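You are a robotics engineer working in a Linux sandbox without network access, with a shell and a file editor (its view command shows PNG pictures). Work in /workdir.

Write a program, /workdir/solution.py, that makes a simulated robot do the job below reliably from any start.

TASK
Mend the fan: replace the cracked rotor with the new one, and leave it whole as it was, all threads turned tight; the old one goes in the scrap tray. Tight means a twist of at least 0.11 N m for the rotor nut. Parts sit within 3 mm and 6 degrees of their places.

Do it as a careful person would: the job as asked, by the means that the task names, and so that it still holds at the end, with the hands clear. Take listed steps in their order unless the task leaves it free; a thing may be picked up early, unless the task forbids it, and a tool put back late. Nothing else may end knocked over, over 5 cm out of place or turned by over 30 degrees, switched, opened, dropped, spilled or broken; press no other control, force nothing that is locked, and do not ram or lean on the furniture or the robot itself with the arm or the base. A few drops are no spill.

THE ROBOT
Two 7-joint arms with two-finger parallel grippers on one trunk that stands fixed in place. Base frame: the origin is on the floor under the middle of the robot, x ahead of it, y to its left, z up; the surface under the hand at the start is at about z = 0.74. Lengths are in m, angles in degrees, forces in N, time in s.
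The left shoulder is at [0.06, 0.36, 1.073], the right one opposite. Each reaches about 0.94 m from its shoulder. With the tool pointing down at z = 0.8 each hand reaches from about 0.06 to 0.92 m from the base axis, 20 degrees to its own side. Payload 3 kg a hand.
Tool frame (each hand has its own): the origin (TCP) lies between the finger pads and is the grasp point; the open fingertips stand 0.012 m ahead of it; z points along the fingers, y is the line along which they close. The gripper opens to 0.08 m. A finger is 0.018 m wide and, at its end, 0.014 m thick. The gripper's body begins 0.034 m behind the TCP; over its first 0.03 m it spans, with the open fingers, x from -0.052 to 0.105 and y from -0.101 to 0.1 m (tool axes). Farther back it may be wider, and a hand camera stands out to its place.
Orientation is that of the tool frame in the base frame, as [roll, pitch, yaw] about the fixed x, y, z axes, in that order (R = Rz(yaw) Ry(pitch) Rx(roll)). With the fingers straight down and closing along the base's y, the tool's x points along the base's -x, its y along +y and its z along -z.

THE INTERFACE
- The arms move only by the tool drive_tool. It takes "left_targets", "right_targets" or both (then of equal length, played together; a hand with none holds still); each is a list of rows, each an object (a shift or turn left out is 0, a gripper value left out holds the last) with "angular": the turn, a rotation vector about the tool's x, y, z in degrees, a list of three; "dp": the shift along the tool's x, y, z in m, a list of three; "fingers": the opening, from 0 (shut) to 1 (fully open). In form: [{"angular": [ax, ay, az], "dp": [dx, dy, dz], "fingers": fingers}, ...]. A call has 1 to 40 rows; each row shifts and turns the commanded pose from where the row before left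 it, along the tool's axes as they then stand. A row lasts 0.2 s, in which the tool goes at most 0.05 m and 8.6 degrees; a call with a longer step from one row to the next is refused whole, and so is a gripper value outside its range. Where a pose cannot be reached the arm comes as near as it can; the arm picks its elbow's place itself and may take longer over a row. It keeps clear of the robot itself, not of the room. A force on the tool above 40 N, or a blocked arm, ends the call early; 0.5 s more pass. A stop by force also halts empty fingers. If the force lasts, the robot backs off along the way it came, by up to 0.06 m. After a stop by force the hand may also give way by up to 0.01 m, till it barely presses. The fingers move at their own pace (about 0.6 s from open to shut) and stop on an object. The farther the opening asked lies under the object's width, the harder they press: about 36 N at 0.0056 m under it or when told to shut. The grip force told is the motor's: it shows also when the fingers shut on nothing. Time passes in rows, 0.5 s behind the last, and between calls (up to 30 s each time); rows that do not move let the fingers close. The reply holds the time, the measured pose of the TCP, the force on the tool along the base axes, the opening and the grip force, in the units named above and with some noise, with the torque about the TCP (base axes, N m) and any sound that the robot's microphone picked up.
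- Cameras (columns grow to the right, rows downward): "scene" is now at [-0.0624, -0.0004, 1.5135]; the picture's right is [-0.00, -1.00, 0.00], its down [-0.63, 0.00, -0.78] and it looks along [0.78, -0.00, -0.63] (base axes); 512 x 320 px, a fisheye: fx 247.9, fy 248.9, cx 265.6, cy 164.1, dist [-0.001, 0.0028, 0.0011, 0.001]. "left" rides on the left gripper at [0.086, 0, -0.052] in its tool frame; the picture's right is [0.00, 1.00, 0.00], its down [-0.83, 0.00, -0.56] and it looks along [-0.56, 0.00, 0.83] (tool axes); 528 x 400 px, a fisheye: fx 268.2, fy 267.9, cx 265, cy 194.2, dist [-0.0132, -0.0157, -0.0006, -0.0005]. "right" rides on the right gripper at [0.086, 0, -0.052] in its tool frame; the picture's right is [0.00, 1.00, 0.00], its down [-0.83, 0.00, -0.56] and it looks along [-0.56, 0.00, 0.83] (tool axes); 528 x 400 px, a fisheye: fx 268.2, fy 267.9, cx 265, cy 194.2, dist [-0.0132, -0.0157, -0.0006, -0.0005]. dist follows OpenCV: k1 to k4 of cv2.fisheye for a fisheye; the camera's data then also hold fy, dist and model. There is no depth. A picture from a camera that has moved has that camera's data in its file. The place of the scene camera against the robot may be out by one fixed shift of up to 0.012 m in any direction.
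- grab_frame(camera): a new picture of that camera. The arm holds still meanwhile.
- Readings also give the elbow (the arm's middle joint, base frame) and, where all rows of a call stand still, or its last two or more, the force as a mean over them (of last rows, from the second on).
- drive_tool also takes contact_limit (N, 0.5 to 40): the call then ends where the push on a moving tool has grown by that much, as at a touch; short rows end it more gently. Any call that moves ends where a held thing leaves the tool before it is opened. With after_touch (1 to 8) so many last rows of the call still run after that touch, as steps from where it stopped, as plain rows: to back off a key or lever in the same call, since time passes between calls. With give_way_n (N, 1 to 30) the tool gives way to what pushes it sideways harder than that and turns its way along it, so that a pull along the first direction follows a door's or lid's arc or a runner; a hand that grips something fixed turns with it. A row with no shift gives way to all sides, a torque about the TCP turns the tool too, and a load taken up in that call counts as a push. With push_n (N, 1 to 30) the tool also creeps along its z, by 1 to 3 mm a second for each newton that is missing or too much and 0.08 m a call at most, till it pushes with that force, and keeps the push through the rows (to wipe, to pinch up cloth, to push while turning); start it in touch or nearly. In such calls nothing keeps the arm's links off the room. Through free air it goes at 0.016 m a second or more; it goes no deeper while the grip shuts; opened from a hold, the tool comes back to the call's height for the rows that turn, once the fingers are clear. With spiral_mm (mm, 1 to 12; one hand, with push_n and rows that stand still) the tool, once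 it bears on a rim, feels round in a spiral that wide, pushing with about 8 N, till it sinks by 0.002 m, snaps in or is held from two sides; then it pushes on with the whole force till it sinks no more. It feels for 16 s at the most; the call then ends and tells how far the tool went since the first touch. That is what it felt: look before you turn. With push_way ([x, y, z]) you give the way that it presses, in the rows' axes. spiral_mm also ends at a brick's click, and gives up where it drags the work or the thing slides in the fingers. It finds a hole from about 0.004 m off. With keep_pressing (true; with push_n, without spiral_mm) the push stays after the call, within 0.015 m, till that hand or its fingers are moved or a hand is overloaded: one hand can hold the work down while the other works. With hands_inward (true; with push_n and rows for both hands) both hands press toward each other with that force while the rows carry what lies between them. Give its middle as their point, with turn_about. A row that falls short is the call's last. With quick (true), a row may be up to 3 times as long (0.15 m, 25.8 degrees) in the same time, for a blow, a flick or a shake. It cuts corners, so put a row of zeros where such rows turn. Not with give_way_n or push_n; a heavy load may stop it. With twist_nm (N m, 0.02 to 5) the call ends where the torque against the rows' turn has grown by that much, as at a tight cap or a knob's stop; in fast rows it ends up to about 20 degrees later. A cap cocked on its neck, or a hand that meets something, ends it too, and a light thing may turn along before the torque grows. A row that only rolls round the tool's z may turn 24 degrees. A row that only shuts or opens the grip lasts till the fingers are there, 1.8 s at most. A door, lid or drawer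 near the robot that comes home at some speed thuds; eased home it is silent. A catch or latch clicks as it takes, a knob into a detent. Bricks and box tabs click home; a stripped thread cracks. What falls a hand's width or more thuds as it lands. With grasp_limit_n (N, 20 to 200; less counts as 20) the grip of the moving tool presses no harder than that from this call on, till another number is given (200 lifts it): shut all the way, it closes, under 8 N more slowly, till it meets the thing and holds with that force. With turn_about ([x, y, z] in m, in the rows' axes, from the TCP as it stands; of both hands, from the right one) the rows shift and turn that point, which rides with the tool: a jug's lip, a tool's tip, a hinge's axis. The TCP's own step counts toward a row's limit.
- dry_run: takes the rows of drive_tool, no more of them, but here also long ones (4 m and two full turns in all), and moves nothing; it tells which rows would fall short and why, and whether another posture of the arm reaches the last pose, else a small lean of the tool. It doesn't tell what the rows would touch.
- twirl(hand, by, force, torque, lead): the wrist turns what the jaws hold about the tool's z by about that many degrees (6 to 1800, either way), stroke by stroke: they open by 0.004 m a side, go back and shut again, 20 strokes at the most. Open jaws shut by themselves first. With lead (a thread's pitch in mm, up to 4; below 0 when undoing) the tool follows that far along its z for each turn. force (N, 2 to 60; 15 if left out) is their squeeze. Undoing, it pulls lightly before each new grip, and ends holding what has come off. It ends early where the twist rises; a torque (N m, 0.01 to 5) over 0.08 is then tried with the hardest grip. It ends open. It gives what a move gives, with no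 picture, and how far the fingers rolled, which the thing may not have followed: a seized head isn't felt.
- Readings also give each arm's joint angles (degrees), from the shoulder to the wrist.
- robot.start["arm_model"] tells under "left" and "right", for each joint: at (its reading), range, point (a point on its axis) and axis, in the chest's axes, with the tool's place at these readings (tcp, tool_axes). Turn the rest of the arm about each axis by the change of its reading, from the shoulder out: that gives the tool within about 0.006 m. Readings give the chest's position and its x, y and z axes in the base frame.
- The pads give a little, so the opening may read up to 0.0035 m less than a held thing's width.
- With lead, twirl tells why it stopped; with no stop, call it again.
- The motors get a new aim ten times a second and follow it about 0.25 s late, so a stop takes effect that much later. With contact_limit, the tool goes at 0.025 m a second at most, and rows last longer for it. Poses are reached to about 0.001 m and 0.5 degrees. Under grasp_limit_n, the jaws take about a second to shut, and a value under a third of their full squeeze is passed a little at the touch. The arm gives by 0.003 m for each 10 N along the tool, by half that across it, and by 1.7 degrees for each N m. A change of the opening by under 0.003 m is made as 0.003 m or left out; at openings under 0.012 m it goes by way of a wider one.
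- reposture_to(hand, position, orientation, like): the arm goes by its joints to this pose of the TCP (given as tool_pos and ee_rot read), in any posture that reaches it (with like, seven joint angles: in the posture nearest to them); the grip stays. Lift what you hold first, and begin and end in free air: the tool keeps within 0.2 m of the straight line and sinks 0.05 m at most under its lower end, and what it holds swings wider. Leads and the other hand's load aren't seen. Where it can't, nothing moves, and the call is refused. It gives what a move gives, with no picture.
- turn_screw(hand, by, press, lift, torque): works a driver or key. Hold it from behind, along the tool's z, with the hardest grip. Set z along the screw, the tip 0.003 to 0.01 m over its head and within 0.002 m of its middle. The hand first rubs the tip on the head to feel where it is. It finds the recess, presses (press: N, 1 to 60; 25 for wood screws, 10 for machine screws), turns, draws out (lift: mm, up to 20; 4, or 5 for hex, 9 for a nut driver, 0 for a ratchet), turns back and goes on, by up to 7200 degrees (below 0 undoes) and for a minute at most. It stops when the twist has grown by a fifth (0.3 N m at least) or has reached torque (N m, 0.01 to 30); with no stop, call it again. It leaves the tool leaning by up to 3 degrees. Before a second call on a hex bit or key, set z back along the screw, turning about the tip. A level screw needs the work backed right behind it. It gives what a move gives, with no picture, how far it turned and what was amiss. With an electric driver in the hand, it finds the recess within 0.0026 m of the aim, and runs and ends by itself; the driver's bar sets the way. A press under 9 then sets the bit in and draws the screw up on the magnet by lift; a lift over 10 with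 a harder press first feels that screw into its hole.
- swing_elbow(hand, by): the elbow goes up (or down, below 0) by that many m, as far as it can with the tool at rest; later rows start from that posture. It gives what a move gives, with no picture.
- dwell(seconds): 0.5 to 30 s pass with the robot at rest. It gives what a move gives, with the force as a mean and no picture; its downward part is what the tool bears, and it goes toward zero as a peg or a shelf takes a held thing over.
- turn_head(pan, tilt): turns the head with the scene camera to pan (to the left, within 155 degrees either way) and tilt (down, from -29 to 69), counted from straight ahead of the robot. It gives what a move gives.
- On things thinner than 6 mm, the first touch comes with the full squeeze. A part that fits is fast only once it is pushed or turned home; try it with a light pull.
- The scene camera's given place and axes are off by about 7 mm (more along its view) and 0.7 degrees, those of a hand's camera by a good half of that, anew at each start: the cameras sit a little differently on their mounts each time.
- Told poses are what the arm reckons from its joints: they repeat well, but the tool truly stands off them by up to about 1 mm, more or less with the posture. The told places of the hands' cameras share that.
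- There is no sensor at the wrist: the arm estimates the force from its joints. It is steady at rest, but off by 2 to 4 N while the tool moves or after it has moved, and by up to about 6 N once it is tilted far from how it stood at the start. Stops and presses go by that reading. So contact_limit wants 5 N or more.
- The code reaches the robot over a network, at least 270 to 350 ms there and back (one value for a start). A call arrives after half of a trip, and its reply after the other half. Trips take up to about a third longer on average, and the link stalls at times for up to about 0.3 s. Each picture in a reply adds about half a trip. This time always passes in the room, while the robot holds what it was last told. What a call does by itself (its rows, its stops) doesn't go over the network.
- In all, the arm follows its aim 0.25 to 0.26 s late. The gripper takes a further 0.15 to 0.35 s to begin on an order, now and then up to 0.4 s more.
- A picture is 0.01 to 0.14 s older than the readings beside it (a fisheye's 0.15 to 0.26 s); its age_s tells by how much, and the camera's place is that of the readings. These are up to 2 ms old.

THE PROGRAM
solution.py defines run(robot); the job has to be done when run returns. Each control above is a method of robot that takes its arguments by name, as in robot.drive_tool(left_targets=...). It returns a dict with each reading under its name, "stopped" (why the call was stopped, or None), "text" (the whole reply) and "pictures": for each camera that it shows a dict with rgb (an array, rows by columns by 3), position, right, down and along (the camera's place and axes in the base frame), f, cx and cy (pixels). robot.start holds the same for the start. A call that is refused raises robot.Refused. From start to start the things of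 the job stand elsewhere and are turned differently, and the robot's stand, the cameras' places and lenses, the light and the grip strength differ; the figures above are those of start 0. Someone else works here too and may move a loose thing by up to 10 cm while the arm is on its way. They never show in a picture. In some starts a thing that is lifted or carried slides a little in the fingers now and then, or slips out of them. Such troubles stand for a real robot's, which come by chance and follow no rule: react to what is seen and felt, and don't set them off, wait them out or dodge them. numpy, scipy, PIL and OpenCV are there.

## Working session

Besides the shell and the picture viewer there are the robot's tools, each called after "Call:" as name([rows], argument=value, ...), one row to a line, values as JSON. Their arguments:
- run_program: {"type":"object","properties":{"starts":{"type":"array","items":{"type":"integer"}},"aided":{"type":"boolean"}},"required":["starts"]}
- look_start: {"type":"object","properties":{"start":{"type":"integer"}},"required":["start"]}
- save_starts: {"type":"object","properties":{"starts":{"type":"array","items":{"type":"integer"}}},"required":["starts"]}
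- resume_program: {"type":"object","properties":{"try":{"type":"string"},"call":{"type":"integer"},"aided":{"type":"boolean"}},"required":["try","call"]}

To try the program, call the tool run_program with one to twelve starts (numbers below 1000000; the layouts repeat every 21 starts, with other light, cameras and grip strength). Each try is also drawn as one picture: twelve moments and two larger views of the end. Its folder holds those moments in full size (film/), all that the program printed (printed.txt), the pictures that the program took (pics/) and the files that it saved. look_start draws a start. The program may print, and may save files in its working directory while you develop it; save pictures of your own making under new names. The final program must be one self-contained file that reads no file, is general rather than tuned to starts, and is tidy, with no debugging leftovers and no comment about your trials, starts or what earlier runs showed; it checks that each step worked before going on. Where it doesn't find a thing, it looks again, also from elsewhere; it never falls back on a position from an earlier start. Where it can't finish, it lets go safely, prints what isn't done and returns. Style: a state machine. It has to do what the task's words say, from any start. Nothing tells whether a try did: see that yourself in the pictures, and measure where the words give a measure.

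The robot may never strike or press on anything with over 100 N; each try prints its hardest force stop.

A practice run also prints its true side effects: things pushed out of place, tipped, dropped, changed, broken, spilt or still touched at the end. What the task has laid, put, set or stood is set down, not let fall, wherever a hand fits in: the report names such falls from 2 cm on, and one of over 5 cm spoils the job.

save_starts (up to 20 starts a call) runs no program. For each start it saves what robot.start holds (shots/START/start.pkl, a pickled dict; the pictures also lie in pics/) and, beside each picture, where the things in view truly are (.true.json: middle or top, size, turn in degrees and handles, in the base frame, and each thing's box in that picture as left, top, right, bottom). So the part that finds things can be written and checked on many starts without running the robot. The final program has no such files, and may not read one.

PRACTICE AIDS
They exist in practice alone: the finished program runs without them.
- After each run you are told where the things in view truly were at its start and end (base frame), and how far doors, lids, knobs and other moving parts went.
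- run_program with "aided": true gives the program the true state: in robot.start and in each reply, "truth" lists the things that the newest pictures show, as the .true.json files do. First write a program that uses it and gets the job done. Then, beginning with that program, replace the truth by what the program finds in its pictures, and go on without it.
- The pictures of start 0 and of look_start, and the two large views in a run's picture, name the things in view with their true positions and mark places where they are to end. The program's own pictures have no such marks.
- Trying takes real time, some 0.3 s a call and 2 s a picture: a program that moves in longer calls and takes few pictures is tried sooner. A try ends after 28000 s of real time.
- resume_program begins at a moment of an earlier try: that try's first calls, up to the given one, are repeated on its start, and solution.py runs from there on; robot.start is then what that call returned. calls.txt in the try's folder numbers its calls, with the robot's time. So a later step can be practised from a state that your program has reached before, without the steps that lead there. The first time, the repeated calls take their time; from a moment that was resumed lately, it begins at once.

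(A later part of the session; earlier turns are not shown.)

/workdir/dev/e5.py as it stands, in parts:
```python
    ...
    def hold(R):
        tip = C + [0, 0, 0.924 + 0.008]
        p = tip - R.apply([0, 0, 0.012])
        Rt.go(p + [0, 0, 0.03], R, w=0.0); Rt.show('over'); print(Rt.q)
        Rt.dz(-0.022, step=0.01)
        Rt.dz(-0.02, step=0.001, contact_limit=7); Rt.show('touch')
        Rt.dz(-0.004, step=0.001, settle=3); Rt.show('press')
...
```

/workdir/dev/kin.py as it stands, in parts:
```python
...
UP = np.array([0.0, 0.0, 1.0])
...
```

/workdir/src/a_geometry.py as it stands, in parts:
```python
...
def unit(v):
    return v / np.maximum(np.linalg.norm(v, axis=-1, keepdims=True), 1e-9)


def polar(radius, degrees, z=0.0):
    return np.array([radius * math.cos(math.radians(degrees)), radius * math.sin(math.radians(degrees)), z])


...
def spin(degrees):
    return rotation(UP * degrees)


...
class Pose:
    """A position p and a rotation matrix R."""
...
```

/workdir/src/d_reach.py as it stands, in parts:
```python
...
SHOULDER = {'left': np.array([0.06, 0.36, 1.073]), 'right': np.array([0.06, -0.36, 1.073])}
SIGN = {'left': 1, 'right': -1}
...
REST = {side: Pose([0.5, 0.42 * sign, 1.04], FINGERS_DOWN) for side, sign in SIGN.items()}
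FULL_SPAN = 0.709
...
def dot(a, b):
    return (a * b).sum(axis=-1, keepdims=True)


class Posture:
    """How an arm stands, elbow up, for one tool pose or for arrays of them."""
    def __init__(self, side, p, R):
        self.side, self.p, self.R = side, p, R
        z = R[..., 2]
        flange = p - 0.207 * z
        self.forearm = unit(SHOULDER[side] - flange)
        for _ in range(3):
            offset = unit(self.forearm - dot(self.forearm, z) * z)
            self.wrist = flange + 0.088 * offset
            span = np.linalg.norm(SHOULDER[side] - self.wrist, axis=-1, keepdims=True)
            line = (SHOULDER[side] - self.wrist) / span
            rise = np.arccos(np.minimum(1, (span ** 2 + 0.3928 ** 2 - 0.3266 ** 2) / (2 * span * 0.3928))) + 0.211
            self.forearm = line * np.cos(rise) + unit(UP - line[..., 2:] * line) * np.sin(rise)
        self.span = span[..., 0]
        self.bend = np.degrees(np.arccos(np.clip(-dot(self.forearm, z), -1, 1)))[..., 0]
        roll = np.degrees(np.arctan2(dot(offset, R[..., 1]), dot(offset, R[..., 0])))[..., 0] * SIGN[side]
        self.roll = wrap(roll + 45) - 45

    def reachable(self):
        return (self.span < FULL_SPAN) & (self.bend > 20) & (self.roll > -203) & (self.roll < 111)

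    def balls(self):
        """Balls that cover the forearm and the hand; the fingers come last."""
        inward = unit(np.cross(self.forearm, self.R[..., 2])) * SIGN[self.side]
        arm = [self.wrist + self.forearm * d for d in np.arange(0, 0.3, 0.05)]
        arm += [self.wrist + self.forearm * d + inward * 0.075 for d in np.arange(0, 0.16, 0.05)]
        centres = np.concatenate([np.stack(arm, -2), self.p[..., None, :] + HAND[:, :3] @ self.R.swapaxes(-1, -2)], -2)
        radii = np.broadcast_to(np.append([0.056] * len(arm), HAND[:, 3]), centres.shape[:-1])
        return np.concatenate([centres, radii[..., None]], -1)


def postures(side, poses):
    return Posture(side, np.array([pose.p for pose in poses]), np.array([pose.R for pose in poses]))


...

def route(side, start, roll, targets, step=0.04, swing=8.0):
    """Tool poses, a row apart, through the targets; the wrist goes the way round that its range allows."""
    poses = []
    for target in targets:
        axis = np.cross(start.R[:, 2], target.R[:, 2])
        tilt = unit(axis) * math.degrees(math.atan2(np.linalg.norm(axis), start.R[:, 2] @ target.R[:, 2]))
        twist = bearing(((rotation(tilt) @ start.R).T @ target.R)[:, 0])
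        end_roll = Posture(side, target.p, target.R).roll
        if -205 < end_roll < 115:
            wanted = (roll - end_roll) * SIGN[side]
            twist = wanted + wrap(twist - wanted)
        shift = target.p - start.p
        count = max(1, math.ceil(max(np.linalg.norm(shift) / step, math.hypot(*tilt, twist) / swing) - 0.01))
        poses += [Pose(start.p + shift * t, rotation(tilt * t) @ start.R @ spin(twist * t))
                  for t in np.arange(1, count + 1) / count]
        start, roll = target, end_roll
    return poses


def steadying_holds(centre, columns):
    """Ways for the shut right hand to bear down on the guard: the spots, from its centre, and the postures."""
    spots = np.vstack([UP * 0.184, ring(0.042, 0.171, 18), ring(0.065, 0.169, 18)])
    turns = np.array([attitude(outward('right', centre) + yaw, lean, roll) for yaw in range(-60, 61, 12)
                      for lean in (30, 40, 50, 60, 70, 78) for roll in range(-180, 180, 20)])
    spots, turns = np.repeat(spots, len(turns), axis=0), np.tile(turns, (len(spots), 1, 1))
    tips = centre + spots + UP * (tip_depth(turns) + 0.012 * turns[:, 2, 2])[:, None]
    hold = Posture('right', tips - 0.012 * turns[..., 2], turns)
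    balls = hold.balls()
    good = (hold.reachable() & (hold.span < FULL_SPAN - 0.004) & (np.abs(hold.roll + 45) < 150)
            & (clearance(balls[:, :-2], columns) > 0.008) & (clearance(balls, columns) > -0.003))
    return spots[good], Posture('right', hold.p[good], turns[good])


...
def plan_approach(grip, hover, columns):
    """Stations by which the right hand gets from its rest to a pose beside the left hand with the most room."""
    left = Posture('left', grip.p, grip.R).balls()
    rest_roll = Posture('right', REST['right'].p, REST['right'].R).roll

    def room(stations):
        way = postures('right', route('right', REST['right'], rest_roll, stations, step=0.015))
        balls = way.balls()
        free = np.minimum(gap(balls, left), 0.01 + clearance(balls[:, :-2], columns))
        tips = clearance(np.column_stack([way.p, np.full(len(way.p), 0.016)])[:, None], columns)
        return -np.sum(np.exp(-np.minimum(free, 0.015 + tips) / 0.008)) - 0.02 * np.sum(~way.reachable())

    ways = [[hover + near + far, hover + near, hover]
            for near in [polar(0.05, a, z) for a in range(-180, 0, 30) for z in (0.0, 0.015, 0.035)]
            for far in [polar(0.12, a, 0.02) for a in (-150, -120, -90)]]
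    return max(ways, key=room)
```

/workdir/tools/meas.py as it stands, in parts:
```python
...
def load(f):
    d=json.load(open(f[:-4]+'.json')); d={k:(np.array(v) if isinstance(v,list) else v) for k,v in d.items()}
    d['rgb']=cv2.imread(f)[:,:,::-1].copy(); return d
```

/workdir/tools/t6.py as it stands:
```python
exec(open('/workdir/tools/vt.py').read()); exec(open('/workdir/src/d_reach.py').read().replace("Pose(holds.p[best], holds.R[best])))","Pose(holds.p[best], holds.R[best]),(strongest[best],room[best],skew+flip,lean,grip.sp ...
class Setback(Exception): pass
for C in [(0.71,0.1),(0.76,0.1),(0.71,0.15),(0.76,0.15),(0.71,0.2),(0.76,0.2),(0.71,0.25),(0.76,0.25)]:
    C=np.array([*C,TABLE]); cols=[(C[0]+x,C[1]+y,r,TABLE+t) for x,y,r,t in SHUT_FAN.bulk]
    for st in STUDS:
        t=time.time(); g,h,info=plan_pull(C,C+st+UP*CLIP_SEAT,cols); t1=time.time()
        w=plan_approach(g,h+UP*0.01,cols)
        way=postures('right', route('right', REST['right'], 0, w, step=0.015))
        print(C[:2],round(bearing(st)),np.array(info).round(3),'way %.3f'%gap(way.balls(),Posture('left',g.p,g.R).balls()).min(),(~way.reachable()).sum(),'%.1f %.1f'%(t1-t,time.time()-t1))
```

```bash
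cd /workdir && grep -E "^(pre|over|grip|plan)" runs/009_start0/printed.txt | sed -E 's/F \[.*\] Mz.* g [0-9.]+//' | cut -c1-200; python3 - <<'E'
import pickle
s=pickle.load(open('shots/0/start.pkl','rb'))
m=s['arm_model']['right']
print({k:(v if k!='joints' else None) for k,v in m.items()})
for j in m.get('joints',[]): print(j)
E
```

```text
plan 180 [0.    0.    0.034] [-0.011 -0.064  0.908] [  98.118   70.      30.       0.643   66.455 -152.46 ]
grip t 41.5 [0.6108 0.1493 0.8939] [-180.0, -0.2, -179.9]  [9.2, 21.3, 12.0, 118.4, -6.5, 41.0, 25.4]
pre t 46.1 [ 0.6886 -0.1244  0.957 ] [-125.6, 54.5, -22.3]  [4.4, 35.8, 1.0, 96.9, 73.0, 78.4, -161.5]
over t 49.6 [0.7007 0.0745 0.9372] [-126.0, 54.6, -22.6]  [16.5, 48.0, 8.8, 80.4, 76.8, 62.8, -153.0]
press t 55.4 [0.7007 0.0745 0.9247] [-125.6, 54.7, -22.2]  
plan 60 [0.    0.    0.035] [-0.05   0.042  0.908] [ 8.118 50.     0.     0.628 27.759 89.695]
grip t 98.1 [0.7594 0.236  0.8939] [-179.9, 0.1, 60.1]  [-4.4, 41.3, 18.2, 86.5, -14.6, 54.6, -101.8]
pre t 101.7 [0.5722 0.0406 0.9534] [179.5, 49.9, -172.3]  [23.9, 18.9, 15.1, 119.3, -100.5, 26.2, 118.5]
over t 105.8 [0.6521 0.1887 0.9362] [179.7, 50.1, -172.2]  [31.1, 45.2, 18.2, 83.3, -85.4, 35.7, 98.7]
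press t 111.7 [0.6518 0.1895 0.9236] [179.6, 50.4, -172.2]  
plan -60 [180.      0.      0.037] [-0.065 -0.     0.908] [-21.882  70.    120.      0.639  66.24    2.779]
grip t 152.9 [0.7599 0.0639 0.894 ] [179.9, -0.3, 120.3]  [13.5, 51.2, 14.5, 68.0, -12.9, 62.5, -30.9]
pre t 157.0 [0.5575 0.0378 0.9561] [-112.7, -27.9, -100.6]  [29.0, 26.2, 25.9, 116.2, -95.6, 73.3, 16.7]
over t 160.9 [0.6327 0.1548 0.9383] [-112.7, -28.0, -100.6]  [37.5, 49.2, 22.9, 81.7, -96.4, 76.6, 4.4]
press t 166.5 [0.6327 0.1546 0.9263] [-112.1, -27.8, -101.0]  
{'at': [19.0, -5.51, 5.25, 123.91, 0.59, 61.58, 23.97], 'range': [[-164.0, 164.0], [-99.0, 99.0], [-164.0, 164.0], [6.0, 174.0], [-164.0, 164.0], [-33.0, 179.0], [-209.0, 119.0]], 'point': [[0.06, -0.36, 0.0], [0.06, -0.36, 0.0], [0.0313, -0.3699, 0.3145], [0.1062, -0.3361, 0.3224], [0.4504, -0.1823, 0.2122], [0.4504, -0.1823, 0.2122], [0.5308, -0.1466, 0.1051]], 'axis': [[0.0, 0.0, 1.0], [-0.3256, 0.9455, 0.0], [-0.0907, -0.0312, 0.9954], [-0.4103, 0.9119, -0.0088], [0.8037, 0.357, -0.4761], [-0.4058, 0.914, 0.0004], [-0.0003, 0.0002, -1.0]], 'slides': [False, False, False, False, False, False, False], 'tcp': [0.5307, -0.1466, 0.0051], 'tool_axes': [[-1.0, 0.0006, 0.0003], [0.0006, 1.0, 0.0002], [-0.0003, 0.0002, -1.0]]}
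```

```bash
cd /workdir && python3 - <<'E'
s=open('/workdir/src/d_reach.py').read()
s=s.replace('''        roll = np.degrees(np.arctan2(dot(offset''','''        self.hinge = unit(np.cross(self.forearm, z))
        self.twist = np.degrees(np.arccos(np.clip(dot(self.hinge, unit(np.cross(UP, self.forearm))), -1, 1)))[..., 0]
        roll = np.degrees(np.arctan2(dot(offset''')
s=s.replace("(self.bend > 20) & (self.roll > -203) & (self.roll < 111)","(self.bend > 20) & (self.twist < 115) & (np.abs(self.roll + 45) < 158)")
s=s.replace('''        inward = unit(np.cross(self.forearm, self.R[..., 2])) * SIGN[self.side]
''','').replace("inward * 0.075","self.hinge * SIGN[self.side] * 0.075")
s=s.replace("(hold.span < FULL_SPAN - 0.004) & (np.abs(hold.roll + 45) < 150)","(hold.bend > 30) & (np.abs(hold.roll + 45) < 140)")
s=s.replace('''    ways = [[hover + near + far, hover + near, hover]
            for near in [polar(0.05, a, z) for a in range(-180, 0, 30) for z in (0.0, 0.015, 0.035)]
            for far in [polar(0.12, a, 0.02) for a in (-150, -120, -90)]]
''','''    aside = Pose(SHOULDER['right'], spin(-14)) @ Pose(-SHOULDER['right'])
    ways = [[aside @ (hover + near + far), hover + near, hover]
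            for near in [polar(0.05, a, z) for a in range(-200, 0, 20) for z in (0.0, 0.015, 0.035)]
            for far in [polar(r, -150, 0.02) for r in (0, 0.05)]]
''').replace("0.02 * np.sum(~way","0.1 * np.sum(~way")
open('/workdir/src/d_reach.py','w').write(s)
E
sed -i 's/holds.roll\[best\],/holds.roll[best],holds.bend[best],holds.twist[best],/' tools/t6.py; python3 tools/t6.py
```

```text
[0.71 0.1 ] 180 [  29.       0.023  164.      12.       0.481   13.073    0.596 -173.233   70.662   93.064   -0.05    -0.042] way 0.021 0 3.2 0.1
[0.71 0.1 ] 60 [  29.       0.027  180.      18.       0.655 -118.315    0.696  -28.775   57.334   44.847    0.039    0.014] way 0.022 0 3.4 0.1
[0.71 0.1 ] -60 [  23.5      0.03   -16.       6.       0.679  -53.25     0.565 -181.796   61.007  107.181   -0.05    -0.042] way 0.011 0 1.5 0.2
[0.76 0.1 ] 180 [  29.       0.021  -16.     -12.       0.526 -169.933    0.632 -168.451   69.919   91.953   -0.05    -0.042] way 0.018 0 3.4 0.1
[0.76 0.1 ] 60 [  29.       0.031  164.      12.       0.707 -127.833    0.673   79.659   37.521   83.01    -0.011    0.064] way 0.030 0 3.3 0.2
[0.76 0.1 ] -60 [  19.25     0.019  196.     -12.       0.699 -202.388    0.647  -73.607   71.546   89.768   -0.065    0.   ] way -0.033 0 0.8 0.1
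[0.71 0.15] 180 [  29.       0.027  164.      12.       0.461    6.993    0.62  -170.034   69.816   92.668   -0.05    -0.042] way 0.025 0 3.2 0.1
[0.71 0.15] 60 [  29.       0.025  180.      18.       0.649 -122.036    0.701  -34.262   46.026   26.374    0.039    0.014] way 0.018 0 3.4 0.2
[0.71 0.15] -60 [  23.5      0.035    0.       0.       0.672  -37.091    0.591 -165.044   59.937  105.866   -0.05    -0.042] way -0.004 0 1.9 0.1
[0.76 0.15] 180 [  29.       0.024  164.      12.       0.508    4.511    0.655 -164.777   69.174   91.208   -0.05    -0.042] way 0.022 0 3.0 0.1
[0.76 0.15] 60 [  29.       0.023  180.      18.       0.698 -119.568    0.707  -53.154   41.239   17.307   -0.007    0.041] way 0.022 0 3.1 0.1
[0.76 0.15] -60 [  23.5      0.025  -16.       6.       0.706  -57.499    0.626 -169.744   58.131  104.214   -0.05    -0.042] way 0.001 0 1.0 0.2
[0.71 0.2 ] 180 [  29.       0.028  164.      12.       0.445    0.273    0.646 -161.188   63.326   84.875   -0.05    -0.042] way 0.026 0 3.0 0.1
[0.71 0.2 ] 60 [  29.       0.026  180.      18.       0.647 -125.615    0.689   20.385   35.851   60.746   -0.007    0.041] way 0.019 0 3.5 0.2
[0.71 0.2 ] -60 [  26.5      0.02     0.      -6.       0.671  -37.987    0.606 -151.652   40.214  113.386   -0.033   -0.056] way -0.010 27 1.9 0.2
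[0.76 0.2 ] 180 [  29.       0.027  164.      12.       0.493   -1.54     0.68  -159.961   68.484   89.935   -0.05    -0.042] way 0.026 0 2.5 0.2
[0.76 0.2 ] 60 [  27.       0.03   180.      12.       0.685 -121.052    0.705  -21.705   30.707   28.923   -0.021    0.036] way 0.022 0 2.7 0.2
[0.76 0.2 ] -60 [  23.5      0.033    0.       0.       0.701  -41.857    0.652 -174.147   57.048  102.078   -0.05    -0.042] way -0.005 0 1.1 0.2
[0.71 0.25] 180 [  29.       0.028  164.      12.       0.433   -6.94     0.675 -148.51    58.253   72.071   -0.05    -0.042] way 0.026 0 2.4 0.2
[0.71 0.25] 60 [  27.       0.036  180.      12.       0.635 -126.246    0.708   34.543   39.248   54.838   -0.021    0.036] way 0.028 0 2.8 0.2
[0.71 0.25] -60 [ 26.5     0.031   0.     -6.      0.655 -41.264   0.649  -0.898  50.071  95.202  -0.033  -0.056] way -0.018 0 1.6 0.1
[0.76 0.25] 180 [  29.       0.028  164.      12.       0.482   -7.966    0.706 -147.586   64.287   79.291   -0.05    -0.042] way 0.026 0 1.6 0.2
[0.76 0.25] 60 [ 23.5     0.042   0.      0.      0.662  61.868   0.703  71.738  32.729 114.995  -0.05    0.042] way 0.016 17 1.7 0.2
[0.76 0.25] -60 [ 26.5     0.029   0.     -6.      0.703 -43.051   0.665 -32.998  43.398 114.866  -0.033  -0.056] way 0.009 33 1.1 0.2
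```

```bash
cd /workdir && python3 - <<'E'
s=open('/workdir/src/d_reach.py').read()
a=s.index("    aside = Pose("); b=s.index("    return max(ways")
s=s[:a]+'''    direct = route('right', REST['right'], rest_roll, [hover])
    turns = [direct[round((len(direct) - 1) * share)].R for share in (0.6, 0.8, 1)]
    nears = [hover + polar(0.05, a, z) for a in range(-220, 0, 20) for z in (0.0, 0.015, 0.035)]
    ways = [[Pose(near.p + polar(r, a, 0.02), R), near, hover]
            for near in sorted(nears, key=lambda near: room([hover], near))[-4:]
            for r in (0.08, 0.15) for a in (-180, -155, -130, -100, -70) for R in turns]
'''+s[b:]
s=s.replace('''    def room(stations):
        way = postures('right', route('right', REST['right'], rest_roll, stations, step=0.015))''','''    def room(stations, start=REST['right']):
        way = postures('right', route('right', start, stations, step=0.015))''')
s=s.replace("    rest_roll = Posture('right', REST['right'].p, REST['right'].R).roll\n","").replace("REST['right'], rest_roll, [hover]","REST['right'], [hover]")
s=s.replace("def route(side, start, roll, targets, step=0.04, swing=8.0):","def route(side, start, targets, step=0.04, swing=8.0, roll=None):")
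s=s.replace('''    poses = []
    for target in targets:''','''    poses = []
    roll = Posture(side, start.p, start.R).roll if roll is None else roll
    for target in targets:''')
open('/workdir/src/d_reach.py','w').write(s)
E
sed -i "s/REST\['right'\], 0, w/REST['right'], w/" tools/t6.py; python3 tools/t6.py | sed -E 's/\[ *([0-9.]+) +([0-9.]+) +.*\] way/\1 \2 way/2'
```

```text
[0.71 0.1 ] 180 [  29.       0.023  164.      12.       0.481   13.073    0.596 -173.233   70.662   93.064   -0.05    -0.042] way 0.021 0 3.5 0.3
[0.71 0.1 ] 60 [  29.       0.027  180.      18.       0.655 -118.315    0.696  -28.775   57.334   44.847    0.039    0.014] way 0.022 0 3.8 0.3
[0.71 0.1 ] -60 [  23.5      0.03   -16.       6.       0.679  -53.25     0.565 -181.796   61.007  107.181   -0.05    -0.042] way 0.025 0 1.6 0.3
[0.76 0.1 ] 180 [  29.       0.021  -16.     -12.       0.526 -169.933    0.632 -168.451   69.919   91.953   -0.05    -0.042] way 0.018 0 3.5 0.3
[0.76 0.1 ] 60 [  29.       0.031  164.      12.       0.707 -127.833    0.673   79.659   37.521   83.01    -0.011    0.064] way 0.030 0 3.4 0.3
[0.76 0.1 ] -60 [  19.25     0.019  196.     -12.       0.699 -202.388    0.647  -73.607   71.546   89.768   -0.065    0.   ] way 0.014 0 0.9 0.3
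[0.71 0.15] 180 [  29.       0.027  164.      12.       0.461    6.993    0.62  -170.034   69.816   92.668   -0.05    -0.042] way 0.025 0 3.3 0.3
[0.71 0.15] 60 [  29.       0.025  180.      18.       0.649 -122.036    0.701  -34.262   46.026   26.374    0.039    0.014] way 0.018 0 3.7 0.3
[0.71 0.15] -60 [  23.5      0.035    0.       0.       0.672  -37.091    0.591 -165.044   59.937  105.866   -0.05    -0.042] way 0.029 0 1.8 0.3
[0.76 0.15] 180 [  29.       0.024  164.      12.       0.508    4.511    0.655 -164.777   69.174   91.208   -0.05    -0.042] way 0.022 0 3.0 0.3
[0.76 0.15] 60 [  29.       0.023  180.      18.       0.698 -119.568    0.707  -53.154   41.239   17.307   -0.007    0.041] way 0.022 0 3.1 0.3
[0.76 0.15] -60 [  23.5      0.025  -16.       6.       0.706  -57.499    0.626 -169.744   58.131  104.214   -0.05    -0.042] way 0.019 0 0.9 0.3
[0.71 0.2 ] 180 [  29.       0.028  164.      12.       0.445    0.273    0.646 -161.188   63.326   84.875   -0.05    -0.042] way 0.026 0 2.8 0.3
[0.71 0.2 ] 60 [  29.       0.026  180.      18.       0.647 -125.615    0.689   20.385   35.851   60.746   -0.007    0.041] way 0.019 0 3.3 0.3
[0.71 0.2 ] -60 [  26.5      0.02     0.      -6.       0.671  -37.987    0.606 -151.652   40.214  113.386   -0.033   -0.056] way 0.013 0 1.9 0.4
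[0.76 0.2 ] 180 [  29.       0.027  164.      12.       0.493   -1.54     0.68  -159.961   68.484   89.935   -0.05    -0.042] way 0.026 0 2.5 0.3
[0.76 0.2 ] 60 [  27.       0.03   180.      12.       0.685 -121.052    0.705  -21.705   30.707   28.923   -0.021    0.036] way 0.022 0 2.6 0.3
[0.76 0.2 ] -60 [  23.5      0.033    0.       0.       0.701  -41.857    0.652 -174.147   57.048  102.078   -0.05    -0.042] way 0.027 0 1.1 0.3
[0.71 0.25] 180 [  29.       0.028  164.      12.       0.433   -6.94     0.675 -148.51    58.253   72.071   -0.05    -0.042] way 0.026 0 2.4 0.3
[0.71 0.25] 60 [  27.       0.036  180.      12.       0.635 -126.246    0.708   34.543   39.248   54.838   -0.021    0.036] way 0.028 0 2.7 0.3
[0.71 0.25] -60 [ 26.5     0.031   0.     -6.      0.655 -41.264   0.649  -0.898  50.071  95.202  -0.033  -0.056] way 0.026 0 1.7 0.3
[0.76 0.25] 180 [  29.       0.028  164.      12.       0.482   -7.966    0.706 -147.586   64.287   79.291   -0.05    -0.042] way 0.026 0 1.4 0.3
[0.76 0.25] 60 [ 23.5     0.042   0.      0.      0.662  61.868   0.703  71.738  32.729 114.995  -0.05    0.042] way 0.026 7 1.6 0.3
[0.76 0.25] -60 [ 26.5     0.029   0.     -6.      0.703 -43.051   0.665 -32.998  43.398 114.866  -0.033  -0.056] way 0.013 0 1.0 0.3
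```

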